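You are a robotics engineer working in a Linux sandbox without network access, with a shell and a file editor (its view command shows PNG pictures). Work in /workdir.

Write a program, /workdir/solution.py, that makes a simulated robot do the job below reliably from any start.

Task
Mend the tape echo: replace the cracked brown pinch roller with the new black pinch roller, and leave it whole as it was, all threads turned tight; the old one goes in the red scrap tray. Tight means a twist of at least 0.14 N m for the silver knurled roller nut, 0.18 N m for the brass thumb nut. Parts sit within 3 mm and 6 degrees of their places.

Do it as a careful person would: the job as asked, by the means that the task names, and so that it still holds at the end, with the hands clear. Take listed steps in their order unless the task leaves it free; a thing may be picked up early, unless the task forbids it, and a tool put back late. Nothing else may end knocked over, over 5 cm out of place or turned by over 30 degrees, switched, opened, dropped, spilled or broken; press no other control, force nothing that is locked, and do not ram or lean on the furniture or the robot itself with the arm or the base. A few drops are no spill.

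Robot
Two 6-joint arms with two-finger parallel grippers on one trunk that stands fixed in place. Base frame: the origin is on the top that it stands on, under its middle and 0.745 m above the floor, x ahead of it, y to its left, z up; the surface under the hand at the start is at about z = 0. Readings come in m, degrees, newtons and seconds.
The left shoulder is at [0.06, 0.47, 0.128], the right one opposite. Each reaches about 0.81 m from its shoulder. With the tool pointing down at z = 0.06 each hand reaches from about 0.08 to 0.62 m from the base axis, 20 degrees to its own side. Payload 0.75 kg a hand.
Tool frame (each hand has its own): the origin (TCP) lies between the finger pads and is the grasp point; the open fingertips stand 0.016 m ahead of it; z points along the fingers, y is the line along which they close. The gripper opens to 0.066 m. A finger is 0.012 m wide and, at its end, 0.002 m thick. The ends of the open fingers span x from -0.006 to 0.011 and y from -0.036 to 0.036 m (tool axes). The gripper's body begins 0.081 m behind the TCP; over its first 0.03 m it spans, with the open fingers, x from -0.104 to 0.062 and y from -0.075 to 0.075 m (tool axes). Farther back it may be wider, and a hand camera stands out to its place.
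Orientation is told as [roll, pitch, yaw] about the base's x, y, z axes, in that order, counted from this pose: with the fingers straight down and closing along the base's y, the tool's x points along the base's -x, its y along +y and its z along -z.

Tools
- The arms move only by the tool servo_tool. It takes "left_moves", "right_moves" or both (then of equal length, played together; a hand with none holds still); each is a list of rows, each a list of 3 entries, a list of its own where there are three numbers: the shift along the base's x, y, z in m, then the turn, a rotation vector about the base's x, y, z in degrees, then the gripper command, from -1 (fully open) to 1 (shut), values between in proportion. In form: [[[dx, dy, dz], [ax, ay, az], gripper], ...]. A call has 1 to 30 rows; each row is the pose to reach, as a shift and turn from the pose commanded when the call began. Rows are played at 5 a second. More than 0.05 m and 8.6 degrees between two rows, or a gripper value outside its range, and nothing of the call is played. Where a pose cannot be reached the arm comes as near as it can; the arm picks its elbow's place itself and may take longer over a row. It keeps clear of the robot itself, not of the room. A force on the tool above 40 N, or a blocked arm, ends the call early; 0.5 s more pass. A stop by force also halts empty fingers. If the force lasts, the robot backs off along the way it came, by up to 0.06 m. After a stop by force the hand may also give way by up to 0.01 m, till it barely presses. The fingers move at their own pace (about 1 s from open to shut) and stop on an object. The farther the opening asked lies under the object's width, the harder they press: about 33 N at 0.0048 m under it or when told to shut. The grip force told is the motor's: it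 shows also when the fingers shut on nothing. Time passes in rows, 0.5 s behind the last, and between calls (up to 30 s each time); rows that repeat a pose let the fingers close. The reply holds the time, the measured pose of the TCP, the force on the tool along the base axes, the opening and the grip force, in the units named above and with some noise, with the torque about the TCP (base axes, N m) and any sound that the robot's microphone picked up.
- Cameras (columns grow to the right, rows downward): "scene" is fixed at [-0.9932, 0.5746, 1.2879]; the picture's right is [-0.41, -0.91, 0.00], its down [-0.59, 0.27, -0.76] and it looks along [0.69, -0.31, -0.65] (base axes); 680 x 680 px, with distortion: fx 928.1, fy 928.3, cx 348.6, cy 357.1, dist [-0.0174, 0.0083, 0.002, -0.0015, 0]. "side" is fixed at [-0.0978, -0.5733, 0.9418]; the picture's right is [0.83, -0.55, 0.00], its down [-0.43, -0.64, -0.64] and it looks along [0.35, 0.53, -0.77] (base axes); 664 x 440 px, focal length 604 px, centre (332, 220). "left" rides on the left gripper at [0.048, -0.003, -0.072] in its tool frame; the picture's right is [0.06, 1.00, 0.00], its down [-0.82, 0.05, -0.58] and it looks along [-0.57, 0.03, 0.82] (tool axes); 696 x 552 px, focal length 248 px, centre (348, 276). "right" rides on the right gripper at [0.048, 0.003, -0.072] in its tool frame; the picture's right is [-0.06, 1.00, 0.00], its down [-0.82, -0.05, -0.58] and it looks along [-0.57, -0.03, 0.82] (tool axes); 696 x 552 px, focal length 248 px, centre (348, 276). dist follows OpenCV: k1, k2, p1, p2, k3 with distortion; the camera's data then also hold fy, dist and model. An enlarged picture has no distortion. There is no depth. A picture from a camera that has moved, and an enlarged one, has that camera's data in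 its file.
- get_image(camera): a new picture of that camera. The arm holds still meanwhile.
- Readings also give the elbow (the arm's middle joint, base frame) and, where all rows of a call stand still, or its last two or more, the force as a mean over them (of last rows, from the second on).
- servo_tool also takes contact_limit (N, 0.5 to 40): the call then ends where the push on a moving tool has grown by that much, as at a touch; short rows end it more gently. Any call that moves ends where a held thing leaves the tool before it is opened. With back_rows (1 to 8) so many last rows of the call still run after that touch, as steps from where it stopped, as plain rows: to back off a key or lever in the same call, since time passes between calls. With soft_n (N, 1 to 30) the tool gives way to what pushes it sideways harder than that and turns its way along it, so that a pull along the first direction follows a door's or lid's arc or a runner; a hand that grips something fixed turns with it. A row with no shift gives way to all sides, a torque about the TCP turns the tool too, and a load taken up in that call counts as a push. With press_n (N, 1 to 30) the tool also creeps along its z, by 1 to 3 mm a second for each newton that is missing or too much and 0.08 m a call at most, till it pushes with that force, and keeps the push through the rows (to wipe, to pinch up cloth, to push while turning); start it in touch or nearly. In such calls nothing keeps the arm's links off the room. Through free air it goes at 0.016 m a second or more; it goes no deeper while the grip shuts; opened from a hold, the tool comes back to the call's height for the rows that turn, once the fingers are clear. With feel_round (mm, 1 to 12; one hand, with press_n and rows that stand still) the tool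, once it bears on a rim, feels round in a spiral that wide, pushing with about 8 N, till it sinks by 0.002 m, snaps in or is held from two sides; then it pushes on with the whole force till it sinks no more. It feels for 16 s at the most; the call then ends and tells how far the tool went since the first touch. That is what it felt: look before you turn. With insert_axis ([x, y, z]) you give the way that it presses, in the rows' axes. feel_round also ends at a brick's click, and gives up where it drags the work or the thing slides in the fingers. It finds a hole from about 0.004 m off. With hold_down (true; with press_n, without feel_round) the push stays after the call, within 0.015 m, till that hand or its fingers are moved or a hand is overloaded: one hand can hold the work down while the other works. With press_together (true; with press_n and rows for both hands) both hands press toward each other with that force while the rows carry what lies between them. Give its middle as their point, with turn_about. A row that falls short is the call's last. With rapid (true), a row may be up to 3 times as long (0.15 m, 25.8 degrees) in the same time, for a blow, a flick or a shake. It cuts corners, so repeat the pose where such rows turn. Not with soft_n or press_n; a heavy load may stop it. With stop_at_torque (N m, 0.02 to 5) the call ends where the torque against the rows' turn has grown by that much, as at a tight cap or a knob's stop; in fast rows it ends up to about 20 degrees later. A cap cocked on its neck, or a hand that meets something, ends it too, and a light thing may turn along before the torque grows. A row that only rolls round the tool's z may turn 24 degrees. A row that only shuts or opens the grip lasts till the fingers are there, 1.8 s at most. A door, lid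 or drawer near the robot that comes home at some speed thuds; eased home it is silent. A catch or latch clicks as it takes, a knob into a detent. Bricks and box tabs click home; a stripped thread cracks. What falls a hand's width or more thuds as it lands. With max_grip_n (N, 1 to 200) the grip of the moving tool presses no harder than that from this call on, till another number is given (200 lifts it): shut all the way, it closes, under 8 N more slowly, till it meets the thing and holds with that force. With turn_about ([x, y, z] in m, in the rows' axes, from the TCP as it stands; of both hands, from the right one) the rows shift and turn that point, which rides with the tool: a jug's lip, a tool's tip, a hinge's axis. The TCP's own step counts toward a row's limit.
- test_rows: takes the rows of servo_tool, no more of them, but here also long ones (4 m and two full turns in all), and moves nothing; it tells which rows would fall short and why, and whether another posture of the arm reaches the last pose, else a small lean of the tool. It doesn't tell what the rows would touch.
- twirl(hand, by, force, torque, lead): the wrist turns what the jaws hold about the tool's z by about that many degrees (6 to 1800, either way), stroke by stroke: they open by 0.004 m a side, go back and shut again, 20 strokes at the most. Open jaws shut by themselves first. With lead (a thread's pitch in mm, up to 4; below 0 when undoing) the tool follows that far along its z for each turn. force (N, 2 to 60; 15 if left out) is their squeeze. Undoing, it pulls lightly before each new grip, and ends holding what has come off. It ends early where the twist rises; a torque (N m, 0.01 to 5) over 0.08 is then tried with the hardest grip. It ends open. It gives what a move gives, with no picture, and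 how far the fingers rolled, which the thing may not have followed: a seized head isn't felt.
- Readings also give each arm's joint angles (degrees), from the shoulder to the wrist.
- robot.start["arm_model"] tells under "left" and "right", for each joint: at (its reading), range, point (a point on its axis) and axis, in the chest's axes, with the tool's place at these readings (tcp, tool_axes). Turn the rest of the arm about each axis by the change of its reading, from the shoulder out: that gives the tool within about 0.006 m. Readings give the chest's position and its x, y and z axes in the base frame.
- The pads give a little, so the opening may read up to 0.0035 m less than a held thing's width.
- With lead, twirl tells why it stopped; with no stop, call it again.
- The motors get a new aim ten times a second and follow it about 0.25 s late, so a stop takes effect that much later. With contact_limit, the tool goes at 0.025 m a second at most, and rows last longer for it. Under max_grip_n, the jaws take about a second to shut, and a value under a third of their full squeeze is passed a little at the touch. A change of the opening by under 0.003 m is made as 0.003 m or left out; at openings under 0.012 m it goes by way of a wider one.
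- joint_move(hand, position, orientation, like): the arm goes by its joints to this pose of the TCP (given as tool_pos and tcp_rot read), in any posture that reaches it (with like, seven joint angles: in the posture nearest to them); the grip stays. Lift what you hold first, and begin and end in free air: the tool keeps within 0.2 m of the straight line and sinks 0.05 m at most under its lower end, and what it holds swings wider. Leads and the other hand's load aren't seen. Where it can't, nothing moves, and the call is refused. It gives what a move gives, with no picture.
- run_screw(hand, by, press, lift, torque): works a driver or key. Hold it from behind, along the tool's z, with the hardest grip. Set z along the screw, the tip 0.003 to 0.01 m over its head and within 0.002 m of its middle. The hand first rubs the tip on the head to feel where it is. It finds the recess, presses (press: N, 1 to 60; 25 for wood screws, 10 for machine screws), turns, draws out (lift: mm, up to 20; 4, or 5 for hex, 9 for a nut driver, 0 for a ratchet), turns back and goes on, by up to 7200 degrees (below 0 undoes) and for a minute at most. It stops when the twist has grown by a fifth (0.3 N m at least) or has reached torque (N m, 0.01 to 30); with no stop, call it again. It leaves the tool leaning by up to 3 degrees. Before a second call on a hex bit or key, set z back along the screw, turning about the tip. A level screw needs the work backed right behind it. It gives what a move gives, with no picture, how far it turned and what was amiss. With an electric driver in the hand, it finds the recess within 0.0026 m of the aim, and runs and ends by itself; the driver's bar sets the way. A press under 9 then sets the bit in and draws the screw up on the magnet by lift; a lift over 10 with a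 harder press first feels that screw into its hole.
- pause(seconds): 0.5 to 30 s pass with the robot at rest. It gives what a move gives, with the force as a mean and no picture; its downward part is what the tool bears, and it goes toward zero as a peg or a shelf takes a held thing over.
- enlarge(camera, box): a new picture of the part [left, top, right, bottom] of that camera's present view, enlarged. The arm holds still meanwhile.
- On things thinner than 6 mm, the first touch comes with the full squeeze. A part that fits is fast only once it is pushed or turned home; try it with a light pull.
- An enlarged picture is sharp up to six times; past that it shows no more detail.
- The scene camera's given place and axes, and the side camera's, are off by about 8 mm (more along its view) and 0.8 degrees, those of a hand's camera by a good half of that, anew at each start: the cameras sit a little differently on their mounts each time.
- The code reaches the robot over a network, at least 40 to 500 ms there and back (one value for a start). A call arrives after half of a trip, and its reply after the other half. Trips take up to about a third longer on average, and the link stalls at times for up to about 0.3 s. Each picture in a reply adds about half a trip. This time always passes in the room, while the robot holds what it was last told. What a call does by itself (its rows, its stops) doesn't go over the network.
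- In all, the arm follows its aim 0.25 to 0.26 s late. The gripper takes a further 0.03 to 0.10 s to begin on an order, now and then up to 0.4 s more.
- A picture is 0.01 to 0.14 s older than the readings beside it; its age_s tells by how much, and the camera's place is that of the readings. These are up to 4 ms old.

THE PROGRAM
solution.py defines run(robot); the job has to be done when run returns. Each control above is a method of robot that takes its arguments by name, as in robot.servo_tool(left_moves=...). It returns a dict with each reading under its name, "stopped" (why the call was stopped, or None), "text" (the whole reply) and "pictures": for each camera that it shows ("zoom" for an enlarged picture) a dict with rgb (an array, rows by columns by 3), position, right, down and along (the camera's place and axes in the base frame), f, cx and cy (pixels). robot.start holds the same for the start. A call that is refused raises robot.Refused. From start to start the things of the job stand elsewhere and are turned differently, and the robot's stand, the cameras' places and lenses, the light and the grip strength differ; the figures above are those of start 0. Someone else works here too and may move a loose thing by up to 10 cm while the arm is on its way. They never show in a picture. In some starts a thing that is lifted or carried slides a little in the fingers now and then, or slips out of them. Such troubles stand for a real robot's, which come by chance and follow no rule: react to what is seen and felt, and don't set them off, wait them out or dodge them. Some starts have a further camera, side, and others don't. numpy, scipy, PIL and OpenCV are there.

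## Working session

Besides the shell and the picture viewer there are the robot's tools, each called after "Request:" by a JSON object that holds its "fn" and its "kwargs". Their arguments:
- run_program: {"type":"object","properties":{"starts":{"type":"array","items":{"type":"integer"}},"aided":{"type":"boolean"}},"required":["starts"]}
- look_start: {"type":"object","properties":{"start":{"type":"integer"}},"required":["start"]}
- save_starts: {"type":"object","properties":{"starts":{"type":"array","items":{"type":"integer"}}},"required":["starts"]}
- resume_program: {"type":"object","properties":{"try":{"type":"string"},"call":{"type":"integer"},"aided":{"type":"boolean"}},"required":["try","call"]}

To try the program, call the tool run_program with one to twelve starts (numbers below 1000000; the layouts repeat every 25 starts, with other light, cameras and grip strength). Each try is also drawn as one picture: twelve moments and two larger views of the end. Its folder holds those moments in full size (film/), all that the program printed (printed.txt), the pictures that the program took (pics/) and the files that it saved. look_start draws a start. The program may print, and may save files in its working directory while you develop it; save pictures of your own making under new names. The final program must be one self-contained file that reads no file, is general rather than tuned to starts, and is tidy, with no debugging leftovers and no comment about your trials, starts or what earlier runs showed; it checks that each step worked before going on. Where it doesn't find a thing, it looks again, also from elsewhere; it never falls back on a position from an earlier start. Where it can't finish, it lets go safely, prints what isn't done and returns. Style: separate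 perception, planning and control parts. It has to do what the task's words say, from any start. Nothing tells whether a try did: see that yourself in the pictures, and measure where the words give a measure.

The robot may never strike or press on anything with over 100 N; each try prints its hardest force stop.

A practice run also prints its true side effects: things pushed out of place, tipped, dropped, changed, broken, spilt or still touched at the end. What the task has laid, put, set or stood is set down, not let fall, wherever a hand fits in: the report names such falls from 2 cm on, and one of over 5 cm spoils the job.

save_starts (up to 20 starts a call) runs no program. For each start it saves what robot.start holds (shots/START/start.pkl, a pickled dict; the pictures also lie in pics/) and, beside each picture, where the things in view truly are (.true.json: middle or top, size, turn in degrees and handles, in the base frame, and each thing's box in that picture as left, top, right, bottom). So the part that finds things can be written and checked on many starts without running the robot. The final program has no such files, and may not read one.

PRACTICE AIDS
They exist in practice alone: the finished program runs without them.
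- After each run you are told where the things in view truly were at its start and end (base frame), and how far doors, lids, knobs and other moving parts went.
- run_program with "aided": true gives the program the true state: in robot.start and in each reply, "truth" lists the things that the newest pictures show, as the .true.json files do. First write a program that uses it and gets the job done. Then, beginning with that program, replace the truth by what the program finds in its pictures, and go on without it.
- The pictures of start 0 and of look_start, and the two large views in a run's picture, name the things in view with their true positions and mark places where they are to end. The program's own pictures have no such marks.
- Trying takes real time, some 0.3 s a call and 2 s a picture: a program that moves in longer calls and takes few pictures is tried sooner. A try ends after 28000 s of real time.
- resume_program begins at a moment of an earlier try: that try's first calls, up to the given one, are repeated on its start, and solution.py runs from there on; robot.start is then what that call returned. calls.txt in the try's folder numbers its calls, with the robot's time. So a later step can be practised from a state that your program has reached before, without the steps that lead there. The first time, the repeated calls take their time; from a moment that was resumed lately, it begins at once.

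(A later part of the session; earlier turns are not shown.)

```bash
cd /workdir && wc -l src/* && cat build.sh && ls runs | tail -30
```

```text
    97 src/a_head.py
   179 src/b_edges.py
   350 src/c_models.py
   172 src/d_find.py
    92 src/dev.py
   176 src/e_plan.py
   406 src/f_hand.py
   475 src/g_work.py
   174 src/h_job.py
     3 src/res.py
    23 src/x1.py
    15 src/x2.py
  2162 total
#!/bin/bash
cd /workdir/src; cat a_head.py b_edges.py c_models.py d_find.py e_plan.py f_hand.py g_work.py h_job.py "$@" > ../solution.py
027_start8
028_start10
029_start10
030_start26
030_start27
030_start28
030_start29
030_start30
030_start31
030_start34
030_start35
030_start37
030_start39
030_start41
030_start43
031_start35
032_start43
033_start28
034_start50
034_start53
034_start56
034_start57
034_start58
034_start60
034_start61
034_start63
034_start65
034_start67
034_start68
034_start69
```

```bash
cd /workdir && cat src/a_head.py src/b_edges.py src/c_models.py
```

```text
"""Mend the tape echo: swap its pinch roller and close it up again."""
import re
from copy import copy
from functools import partial

import cv2
import numpy as np
from scipy.optimize import least_squares
from scipy.spatial.transform import Rotation

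# ======================================================================
# Geometry
# ======================================================================

FINGERS_DOWN = np.diag([-1.0, 1.0, -1.0])


def pose(position=(0, 0, 0), rotation=None):
    matrix = np.eye(4)
    matrix[:3, 3] = position
    if rotation is not None:
        matrix[:3, :3] = rotation
    return matrix


def turn(rotvec):
    return Rotation.from_rotvec(rotvec).as_matrix()


def rotvec(matrix):
    return Rotation.from_matrix(matrix[:3, :3]).as_rotvec()


def flat_pose(position, yaw):
    return pose(position, turn([0, 0, yaw]))


def down_pose(position, yaw, pitch=0.0):
    """A tool pose with the fingers down; a pitch swings them back under the camera."""
    return pose(position, turn([0, 0, yaw]) @ turn([0, pitch, 0]) @ FINGERS_DOWN)


def yaw_of(matrix):
    return np.arctan2(-matrix[0, 1], matrix[1, 1])


def levelled(matrix):
    return flat_pose(matrix[:3, 3], yaw_of(matrix))


def lean_of(matrix):
    """The angle between a pose's z axis and the vertical line."""
    return np.arccos(min(1.0, abs(matrix[2, 2])))


def inv(matrix):
    return np.linalg.inv(matrix)


def carry(matrix, points):
    return np.asarray(points, float) @ matrix[:3, :3].T + matrix[:3, 3]


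def twist(goal, now):
    """The shift and the rotation vector that take one pose to another."""
    return np.r_[goal[:3, 3] - now[:3, 3], rotvec(goal[:3, :3] @ now[:3, :3].T)]


def twisted(matrix, step):
    return pose(matrix[:3, 3] + step[:3], turn(step[3:]) @ matrix[:3, :3])


def raised(matrix, height):
    return pose(matrix[:3, 3] + [0, 0, height], matrix[:3, :3])


def backed(tool, distance):
    """A tool pose drawn back along the fingers."""
    return tool @ pose((0, 0, -distance))


def at_height(matrix, height):
    return raised(matrix, height - matrix[2, 3])


def grid(xs, ys, step, z=0.0):
    x, y = np.meshgrid(*[np.arange(low, high + step / 2, step) for low, high in (xs, ys)], indexing="ij")
    return np.stack([x.ravel(), y.ravel(), np.full(x.size, z)], 1)


def norm(vector):
    return float(np.linalg.norm(vector))


def wrap(angle):
    return (angle + np.pi) % (2 * np.pi) - np.pi


# ======================================================================
# Perception: fitting edge models to pictures
# ======================================================================

def line(start, end, step=0.004, trim=0.003):
    """Samples along a straight edge, as rows of point and tangent."""
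    start, end = np.array(start, float), np.array(end, float)
    length = norm(end - start)
    tangent = (end - start) / length
    along = np.linspace(trim, length - trim, max(2, int(length / step)))
    return np.hstack([start + along[:, None] * tangent, np.tile(tangent, (len(along), 1))])


def outline(x0, x1, y0, y1, z, step=0.004, trim=0.003):
    corners = [(x0, y0, z), (x1, y0, z), (x1, y1, z), (x0, y1, z)]
    return np.vstack([line(corners[i - 1], corners[i], step, trim) for i in range(4)])


def ring(centre, radius, count=32):
    angle = np.arange(count) * 2 * np.pi / count
    radial = np.stack([np.cos(angle), np.sin(angle), 0 * angle], 1)
    return np.hstack([centre + radius * radial, np.cross([0, 0, 1.0], radial)])


def carry_edges(matrix, edges):
    return np.hstack([carry(matrix, edges[:, :3]), edges[:, 3:] @ matrix[:3, :3].T])


class Picture:
    """A picture, its camera, and a mask of the pixels that show the room."""

    def __init__(self, data):
        self.rgb = np.asarray(data["rgb"])
        self.image = cv2.GaussianBlur(self.rgb.astype(np.float32), (0, 0), 0.7)
        self.f = float(data["f"])
        self.centre = np.array([data["cx"], data["cy"]]) - 0.5
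        u, _, v = np.linalg.svd(np.array([data["right"], data["down"], data["along"]]).T)
        self.told = pose(data["position"], u @ v)
        self.camera = self.told
        self.clear = np.zeros(self.rgb.shape[:2], np.uint8)
        self.clear[4:-4, 4:-4] = 1

    def pixels(self, seen):
        """Pixels of points given in the camera's frame."""
        return seen[..., :2] / np.maximum(seen[..., 2:], 1e-3) * self.f + self.centre

    def project(self, points):
        return self.pixels(carry(inv(self.camera), points))

    def shows(self, pixels, mask=None):
        mask = self.clear if mask is None else mask
        index = np.round(pixels).astype(int)
        return mask[index[..., 1].clip(0, mask.shape[0] - 1), index[..., 0].clip(0, mask.shape[1] - 1)] > 0

    def colour_at(self, points):
        pixels = self.project(points)
        colours = self.sample(self.image, pixels[None])[0]
        return np.median(colours[self.shows(pixels)] if self.shows(pixels).any() else colours, 0)

    def cover(self, points, margin=4):
        """Masks the convex hull of some points."""
        hull = cv2.convexHull(self.project(points).clip(-20000, 20000).astype(np.int32))
        cv2.fillConvexPoly(self.clear, hull, 0)
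        cv2.polylines(self.clear, [hull], True, 0, 2 * margin)

    def sample(self, image, pixels):
        pixels = pixels.astype(np.float32)
        return cv2.remap(image, pixels[..., 0], pixels[..., 1], cv2.INTER_LINEAR)

    def edge_field(self, blur):
        """Edge strength by direction (doubled angle), evened out between strong and faint edges."""
        image = cv2.GaussianBlur(self.image, (0, 0), 0.7)
        gx, gy = cv2.Sobel(image, -1, 1, 0) / 8, cv2.Sobel(image, -1, 0, 1) / 8
        xx, xy, yy = (gx * gx).sum(2), (gx * gy).sum(2), (gy * gy).sum(2)
        weight = self.clear / (xx + yy + 9)
        return cv2.GaussianBlur(np.dstack([(xx - yy) * weight, 2 * xy * weight]), (0, 0), blur) * blur

    def edges_near(self, pixels, normals, reach):
        """The offset along each normal to the best edge within reach, and that edge's contrast."""
        steps = np.arange(-reach - 1, reach + 1.01, 0.5)
        sideways = normals[:, ::-1] * [-1, 1]
        profile = sum(self.sample(self.image, (pixels + k * sideways)[:, None] + steps[:, None] * normals[:, None])
                      for k in (-1.2, 0, 1.2)) / 3
        slope = np.linalg.norm(profile[:, 2:] - profile[:, :-2], axis=2)
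        before, here, after, steps = slope[:, :-2], slope[:, 1:-1], slope[:, 2:], steps[2:-2]
        merit = ((here > before) & (here >= after)) * np.sqrt(here) * np.exp(-0.5 * (steps / reach) ** 2)
        best = (np.arange(len(pixels)), merit.argmax(1))
        bend = np.minimum(before[best] - 2 * here[best] + after[best], -1e-6)
        fraction = np.clip(0.5 * (before[best] - after[best]) / bend, -1, 1)
        return steps[best[1]] + 0.5 * fraction, np.where(merit[best] > 0, here[best], 0)


class Fit:
    """Fits a model's pose in the camera's frame to the edges of a picture.

    model(eye) gives the edge samples that can be seen from a point of the model's frame.
    spread is the uncertainty of the guess: shifts along and turns about the model's axes,
    the turns taken about the pivot.
    """

    def __init__(self, picture, model, guess, spread, pivot=(0, 0, 0)):
        self.picture, self.model, self.guess = picture, model, guess
        self.spread, self.pivot = np.array(spread, float), np.array(pivot, float)
        self.state = np.zeros(6)
        self.matched, self.share, self.covariance = 0, 0.0, np.diag(self.spread ** 2)

    @property
    def pose(self):
        rotation = turn(self.state[3:])
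        return self.guess @ pose(self.pivot + self.state[:3] - rotation @ self.pivot, rotation)

    @property
    def place(self):
        """The model's pose in the frame in which the camera is given."""
        return self.picture.camera @ self.pose

    def _pixels(self, points, states):
        rotations = Rotation.from_rotvec(states[:, 3:]).as_matrix()
        moved = (points - self.pivot) @ rotations.transpose(0, 2, 1) + self.pivot + states[:, None, :3]
        return self.picture.pixels(carry(self.guess, moved))

    def _samples(self):
        placed = self.pose
        edges = self.model(inv(placed)[:3, 3])
        seen = carry(placed, edges[:, :3])
        pixels = self.picture.pixels(seen)
        tangents = self.picture.pixels(carry(placed, edges[:, :3] + 1e-4 * edges[:, 3:])) - pixels
        tangents /= np.linalg.norm(tangents, axis=1)[:, None] + 1e-12
        keep = (seen[:, 2] > 0.02) & self.picture.shows(pixels)
        return edges[keep, :3], pixels[keep], tangents[keep, ::-1] * [1, -1]

    def search(self, blurs=(4, 4, 3, 3, 2, 2, 1.4, 1.4, 1, 1), crowd=600):
        """Looks for the best pose all over the spread, by evolving a crowd of poses."""
        points, _, normals = self._samples()
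        if len(points) < 8:
            return self
        facing = np.stack([normals[:, 0] ** 2 - normals[:, 1] ** 2, 2 * normals[:, 0] * normals[:, 1]], 1)
        random = np.random.default_rng(0)
        states = random.normal(size=(4 * crowd, 6)) * self.spread
        fields = {blur: self.picture.edge_field(blur) for blur in set(blurs)}
        for blur in blurs:
            merit = (self.picture.sample(fields[blur], self._pixels(points, states)) * facing).sum(2)
            merit = merit.clip(0).mean(1) - 0.003 * ((states / self.spread) ** 2).sum(1)
            best = states[np.argsort(-merit)[:crowd // 8]]
            a, b, c = best[random.integers(len(best), size=(3, crowd))]
            states = np.vstack([best, a + 0.5 * (b - c) + 0.02 * self.spread * random.normal(size=(crowd, 6))])
        self.state = best[0]
        return self

    def refine(self, reaches=(4, 3, 2)):
        """Snaps the model onto the nearest edges and counts the samples that found one."""
        prior = np.diag(self.spread ** -2.0)
        for reach in reaches:
            points, pixels, normals = self._samples()
            expected = len(points)
            if expected < 8:
                self.matched, self.share = 0, 0.0
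                return self
            offsets, contrast = self.picture.edges_near(pixels, normals, reach)
            keep = contrast > 2.5
            points, normals, found = points[keep], normals[keep], (pixels + offsets[:, None] * normals)[keep]
            for step in range(6):
                probes = self.state + np.vstack([np.zeros(6), 1e-6 * np.eye(6)])
                misses = ((self._pixels(points, probes) - found) * normals).sum(2)
                miss, slope = misses[0], (misses[1:] - misses[0]).T / 1e-6
                weight = (1 + (miss / max(0.7, 0.6 * reach * 0.7 ** step)) ** 2) ** -2 * 2
                information = slope.T @ (slope * weight[:, None]) + prior
                self.state = self.state - np.linalg.solve(information, slope.T @ (weight * miss) + prior @ self.state)
        self.matched = int((abs(miss) < 1.0).sum())
        self.share = self.matched / expected
        self.covariance = inv(information)
        return self

    @property
    def doubt(self):
        """How uncertain the pivot's place is after the fit."""
        return float(np.sqrt(np.trace(self.covariance[:3, :3])))


# ======================================================================
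# Perception: the shapes of the gripper, the deck and the parts
#
# Poses are given in the deck's frame, which lies on the table under the
# middle of the lid, with x pointing away from the knobs.
# ======================================================================

FINGERTIP = 0.016
FULL_OPENING = 0.066
DECK = (-0.109, 0.061, -0.135, 0.135)
DECK_TOP = 0.070
STUDS, STUD_TOP = ((0.0, 0.076), (0.0, -0.076)), 0.1375
SPINDLE, SPINDLE_TOP = (0.0, -0.024), 0.107
CLIPS, CLIP_TOP = ((0.0, 0.046), (0.0, -0.046)), 0.077
KNOBS = ((-0.082, -0.005), (-0.082, 0.045), (-0.082, 0.095))


def finger_edges(eye):
    """The silhouette of the open fingers as their hand's camera sees it, in the tool's frame."""
    one = np.vstack([line((0.0091, 0.00015, 0.0159), (-0.0007, 0.00015, 0.0159), 0.0011, 0.002),
                     line((-0.0007, 0.00015, 0.0159), (-0.0136, 0.0037, -0.020), 0.0018, 0.002),
                     line((0.0091, 0.0024, 0.0159), (0.0148, 0.0141, -0.012), 0.0015, 0.002)])
    one[:, 1] += FULL_OPENING / 2
    return np.vstack([one, one * [1, -1, 1, 1, -1, 1]])


def pin_edges(eye):
    """The flat tip of a stud or of the spindle."""
    return ring((0, 0, 0), 0.002, 20)


BLADE_TIP = np.array([(0.0091, 0, 0.016), (0.0091, 0.0024, 0.016), (-0.0007, 0, 0.016), (-0.0007, 0.0024, 0.016)])
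BLADE_ROOT = np.array([(0.0195, 0.001, -0.035), (0.0195, 0.024, -0.035),
                       (-0.0215, 0.0045, -0.042), (-0.0215, 0.03, -0.042)])


def finger_hulls(opening):
    """Convex bodies in the tool's frame that hide what the fingers and their carriages hide."""
    carriage = np.array([(x, y, z) for x, z in ((0.022, -0.036), (0.024, -0.056), (-0.06, -0.05), (-0.06, -0.075))
                         for y in (0.002, 0.12)])
    return [(body + [0, opening / 2, 0]) * [1, side, 1]
            for body in (np.vstack([BLADE_TIP, BLADE_ROOT]), carriage) for side in (1, -1)]


def gripper_points(opening):
    """Points on those sides of the gripper that could meet something, in the tool's frame."""
    finger = np.vstack([np.linspace(BLADE_TIP, BLADE_ROOT, 12).reshape(-1, 3),
                        grid((-0.025, 0.022), (0.005, 0.04), 0.012, -0.045)]) + [0, opening / 2, 0]
    return np.vstack([finger, finger * [1, -1, 1], grid((0.04, 0.068), (-0.024, 0.024), 0.012, -0.058),
                      outline(-0.104, 0.062, -0.075, 0.075, -0.081, 0.02, 0)[:, :3]])


WRIST = np.vstack([ring((0, 0, z), 0.045, 12)[:, :3] for z in (-0.14, -0.2)])


class Solid:
    """An upright prism with rounded corners that stands on the origin of its pose."""

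    def __init__(self, place, half, height, radius=0.0):
        self.pose, self.half, self.height, self.radius = place, np.array(half, float), height, radius

    @property
    def position(self):
        return self.pose[:3, 3]

    @property
    def extent(self):
        return self.half + self.radius

    @property
    def top(self):
        return carry(self.pose, self.hull())[:, 2].max()

    def hull(self):
        """Points around its foot and its top, in its own frame."""
        rim = outline(-self.half[0], self.half[0], -self.half[1], self.half[1], 0, 0.008, 0)[:, :3] \
            if self.half.any() else ring((0, 0, 0), self.radius, 16)[:, :3]
        return np.vstack([rim, rim + [0, 0, self.height]])

    def gaps(self, points):
        """How far points lie beside it, and how far above or below it."""
        local = carry(inv(self.pose), points)
        return (np.linalg.norm(np.maximum(abs(local[..., :2]) - self.half, 0), axis=-1) - self.radius,
                abs(local[..., 2] - self.height / 2) - self.height / 2)

    def hides(self, points, eye):
        """Which points have it between them and the eye."""
        points, eye = carry(inv(self.pose), points), carry(inv(self.pose), eye)
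        ray = np.where(abs(eye - points) < 1e-9, 1e-9, eye - points)
        a = (np.r_[0.0005 - self.extent, 0] - points) / ray
        b = (np.r_[self.extent, self.height] - 0.0005 - points) / ray
        enter, leave = np.minimum(a, b).max(1), np.maximum(a, b).min(1)
        return (enter < leave) & (leave > 0.004) & (enter < 1)


def column(place, radius, height):
    return Solid(pose((*place, 0)), (0, 0), height, radius)


def block(place, half, height, radius=0.0):
    return Solid(pose((*place, 0)), half, height, radius)


def clearance(points, solids):
    """For each set of points, its least distance from the solids."""
    return np.min([np.maximum(*solid.gaps(points)) for solid in solids], axis=(0, -1))


def rectangle(half_x, half_y, z, step=0.004):
    return outline(-half_x, half_x, -half_y, half_y, z, step)


# The mast and the arms' bases in the base frame, with the room that the robot keeps around them.
ROBOT_BODY = ([column((0, 0), 0.06, 0.11), column((0, 0), 0.047, 0.7)]
              + [block((0.06, y), (0.054, 0.039), 0.078, 0.056) for y in (-0.47, 0.47)]
              + [column((0.06, y), 0.05, 0.3) for y in (-0.47, 0.47)])

DECK_BODY = block((np.mean(DECK[:2]), 0), (np.ptp(DECK[:2]) / 2, DECK[3]), DECK_TOP)
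DECK_FITTINGS = ([column(stud, 0.003, STUD_TOP) for stud in STUDS] + [column(knob, 0.012, 0.088) for knob in KNOBS]
                 + [column(SPINDLE, 0.003, SPINDLE_TOP), block((0, 0.018), (0.005, 0.025), 0.091)]
                 + [block(clip, (0.021, 0.002), CLIP_TOP) for clip in CLIPS])
DECK_RIM = outline(*DECK, DECK_TOP - 0.003)
DECK_PLATE = np.vstack([rectangle(0.0524, 0.0954, DECK_TOP), rectangle(0.0272, 0.053, DECK_TOP)])
DECK_WELL = rectangle(0.0242, 0.0502, DECK_TOP)


class Part(Solid):
    """A thing to be found. Its pose is where it was last seen, home is where it belongs.

    Its mouth is the point at which its pins enter it, and pin_top is how high those stand.
    """

    SQUEEZE = 32
    ASIDE = 0.005          # seen no farther from its home, it can only be on its pins

    def __init__(self, name, home, pin_top, half, height, radius=0.0):
        super().__init__(None if home is None else pose(home), half, height, radius)
        self.name, self.home, self.pin_top = name, self.pose, pin_top
        self.mouth = np.zeros(3)
        self.last_pose = None

    def forget(self):
        """It is no longer where it was seen."""
        if self.pose is not None:
            self.last_pose, self.pose = self.pose, None

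    @property
    def on_pins(self):
        return self.home is not None and self.pose is not None and norm((self.pose - self.home)[:2, 3]) < self.ASIDE

    @property
    def at_home(self):
        return self.on_pins and abs(self.pose - self.home)[2, 3] < 0.003 and lean_of(self.pose) < np.radians(3)

    @property
    def perch(self):
        """Its height when it rests on the tips of its pins."""
        return self.pin_top - self.mouth[2]

    def solids(self):
        return [self]

    def has_colour(self, colour):
        return True


class Disc(Part):
    """A nut, the spacer or a roller. Its frame lies in the middle of its lower face."""

    BORE, SQUEEZE = 0.00325, 25

    def __init__(self, name, home, pin_top, radius, height, hub=None, bevel=0.0):
        super().__init__(name, home, pin_top, (0, 0), height, radius)
        self.width, self.grip_depth = 2 * radius - 0.0017, height - 0.002
        self.face = np.vstack([ring((0, 0, height - bevel), radius, 48)]
                              + [ring((0, 0, height), r, 20) for r in (self.BORE, hub) if r])
        self.foot = ring((0, 0, bevel), radius, 48)

    def model(self, eye):
        sight = eye - self.foot[:, :3]
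        facing = (self.foot[:, :2] / self.radius * sight[:, :2]).sum(1) > 0.15 * np.linalg.norm(sight, axis=1)
        return np.vstack([self.face, self.foot[facing]])

    def rests(self):
        """The ways it may lie: flat, or leaning on something."""
        return [np.eye(4)] + [pose((0, 0, 0.003), turn([0.55 * np.cos(a), 0.55 * np.sin(a), 0]))
                              for a in np.radians(np.arange(0, 360, 45))]


class Nut(Disc):
    """A disc with a thread. tight is the twist that it needs."""

    BORE, PITCH, TURNS, SQUEEZE = 0.0035, 0.001, 6.4, 32

    def __init__(self, name, home, pin_top, radius, tight):
        super().__init__(name, home, pin_top, radius, 0.011)
        self.tight = tight

    @property
    def on_thread(self):
        return self.on_pins and self.position[2] < self.perch - 0.003

    @property
    def turns(self):
        """How many turns it is from its seat."""
        return (self.pose - self.home)[2, 3] / self.PITCH

    def undone_by(self, turns):
        """Its pose on the thread so many turns from its seat."""
        return raised(self.home, self.PITCH * np.clip(turns, 0, self.TURNS))


class Box(Part):
    """A part with square corners. Its frame lies in the middle of its lower side."""

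    def __init__(self, name, home, pin_top, half, height):
        super().__init__(name, home, pin_top, half, height)
        self.width, self.grip_depth = 2 * half[0] - 0.001, 0.02
        self.face = rectangle(*half, height)
        self.foot = rectangle(*half, 0)
        self.outward = np.cross(self.foot[:, 3:], [0, 0, 1.0])

    def model(self, eye):
        sight = eye - self.foot[:, :3]
        facing = (self.outward * sight).sum(1) > 0.08 * np.linalg.norm(sight, axis=1)
        return np.vstack([self.face, self.foot[facing]])

    def rests(self):
        return [flat_pose((0, 0, 0), yaw) for yaw in np.radians(np.arange(-90, 90, 10))]


class Lid(Box):
    """A box with a handle on top and two holes for the studs."""

    HANDLE, HANDLE_HEIGHT = (0.0065, 0.028), 0.022

    def __init__(self, name, home, pin_top, half, height):
        super().__init__(name, home, pin_top, half, height)
        self.width, self.grip_depth = 2 * self.HANDLE[1], 0.02
        self.mouth = np.array([0, 0, height - 0.005])
        self.face = np.vstack([self.face] + [ring((*stud, height), 0.004, 10) for stud in STUDS])
        self.handle = Solid(pose((0, 0, height)), self.HANDLE, self.HANDLE_HEIGHT)

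    def model(self, eye):
        edges = super().model(eye)
        return edges[~self.handle.hides(edges[:, :3], eye)]

    def solids(self):
        return [self, Solid(self.pose @ self.handle.pose, self.HANDLE, self.HANDLE_HEIGHT)]


class Tray(Box):
    """A red box that is open at the top. The inner edge of its rim is the one that shows best."""

    FLOOR, WALL = 0.004, 0.0025

    def __init__(self, name, half, height):
        super().__init__(name, None, None, half, height)
        self.face = rectangle(*(self.half - self.WALL), height)

    def solids(self):
        x, y = self.half - 0.002
        walls = [((side * x, 0), (0.002, y)) for side in (1, -1)] + [((0, side * y), (x, 0.002)) for side in (1, -1)]
        return [Solid(self.pose @ pose((*place, 0)), half, self.height) for place, half in walls]

    def holds(self, part):
        return self.gaps(part.position)[0] <= 0 and part.position[2] < self.height

    def has_colour(self, colour):
        red, green, blue = colour
        return red > 1.3 * green and red - green > 2.5 * (green - blue)


class Leaflet(Box):
    """A card that stands on the table and leans back along its x axis. It is only to be kept clear of."""

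    LEAN, STEPS = 0.134, 6

    def __init__(self, name, half, height):
        super().__init__(name, None, None, half, height)

    def solids(self):
        """Steps that enclose it, with a margin."""
        shifts = np.arange(self.STEPS) / self.STEPS * self.LEAN / 2
        return [Solid(self.pose @ pose((shift, 0, 0)), self.half + [-shift, 0.015], self.height * (k + 1) / self.STEPS,
                      0.004) for k, shift in enumerate(shifts)]


class Bench:
    """The deck and the parts, as they were last seen."""

    def __init__(self):
        self.thumb_nuts = [Nut(f"{side} brass thumb nut", (*stud, 0.125), STUD_TOP, 0.01385, tight=0.18)
                           for side, stud in zip(("left", "right"), STUDS)]
        self.lid = Lid("lid", (0, 0, DECK_TOP), STUD_TOP, (0.05, 0.0932), 0.055)
        self.cover = Box("head cover", (0, 0, DECK_TOP), CLIP_TOP, (0.024, 0.05), 0.046)
        self.roller_nut = Nut("silver roller nut", (*SPINDLE, 0.098), SPINDLE_TOP, 0.0123, tight=0.14)
        self.spacer = Disc("spacer", (*SPINDLE, 0.088), SPINDLE_TOP, 0.0109, 0.010)
        self.old_roller, self.new_roller = [
            Disc(f"{age} roller", (*SPINDLE, 0.074), SPINDLE_TOP, 0.016, 0.014, hub=0.0075, bevel=0.0013)
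            for age in ("old", "new")]
        self.new_roller.pose = None
        self.tray = Tray("scrap tray", (0.05, 0.06), 0.03)
        self.leaflet = Leaflet("leaflet", (0.0965, 0.21), 0.265)
        self.parts = [*self.thumb_nuts, self.lid, self.cover, self.roller_nut, self.spacer,
                      self.old_roller, self.new_roller, self.tray, self.leaflet]
        self.table = TableMap()

    def solids(self, without=None):
        standing = [part for part in self.parts if part.pose is not None and part is not without]
        return [DECK_BODY] + DECK_FITTINGS + [solid for part in standing for solid in part.solids()]

    def supposing(self, part, place):
        """The bench as it would be with a part laid at a place."""
        bench, laid = copy(self), copy(part)
        laid.pose = place
        bench.parts = [laid if other is part else other for other in self.parts]
        return bench

    def follow_deck(self, shift):
        """Carries what lies on the table over into the frame of a deck that has been moved."""
        for thing in self.parts + [self.table]:
            if thing.pose is not None and thing.pose[2, 3] < DECK_TOP / 2:
                thing.pose = shift @ thing.pose

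    def support(self, places, without=None):
        """The height of the broad surface under each place."""
        height = np.zeros(len(places))
        for solid in self.solids(without):
            if solid.extent.min() > 0.02:
                height = np.where(solid.gaps(places)[0] <= 0, np.maximum(height, solid.top), height)
        return height

    def deck_model(self, eye, bare=False):
        """The edges that an eye can see of the deck and, unless it is taken bare, of what is fastened on it."""
        if bare:
            middle = []
        elif self.lid.at_home:
            middle = [carry_edges(self.lid.pose, rectangle(*self.lid.half, z)) for z in (0, self.lid.height)]
        elif self.cover.at_home:
            middle = [rectangle(*self.cover.half, DECK_TOP + self.cover.height)]
        else:
            middle = [DECK_WELL]
        edges = np.vstack([DECK_RIM, DECK_PLATE, *middle])
        for part in self.parts:
            if part.pose is not None:
                for solid in part.solids():
                    edges = edges[~solid.hides(edges[:, :3], eye)]
        return edges
```

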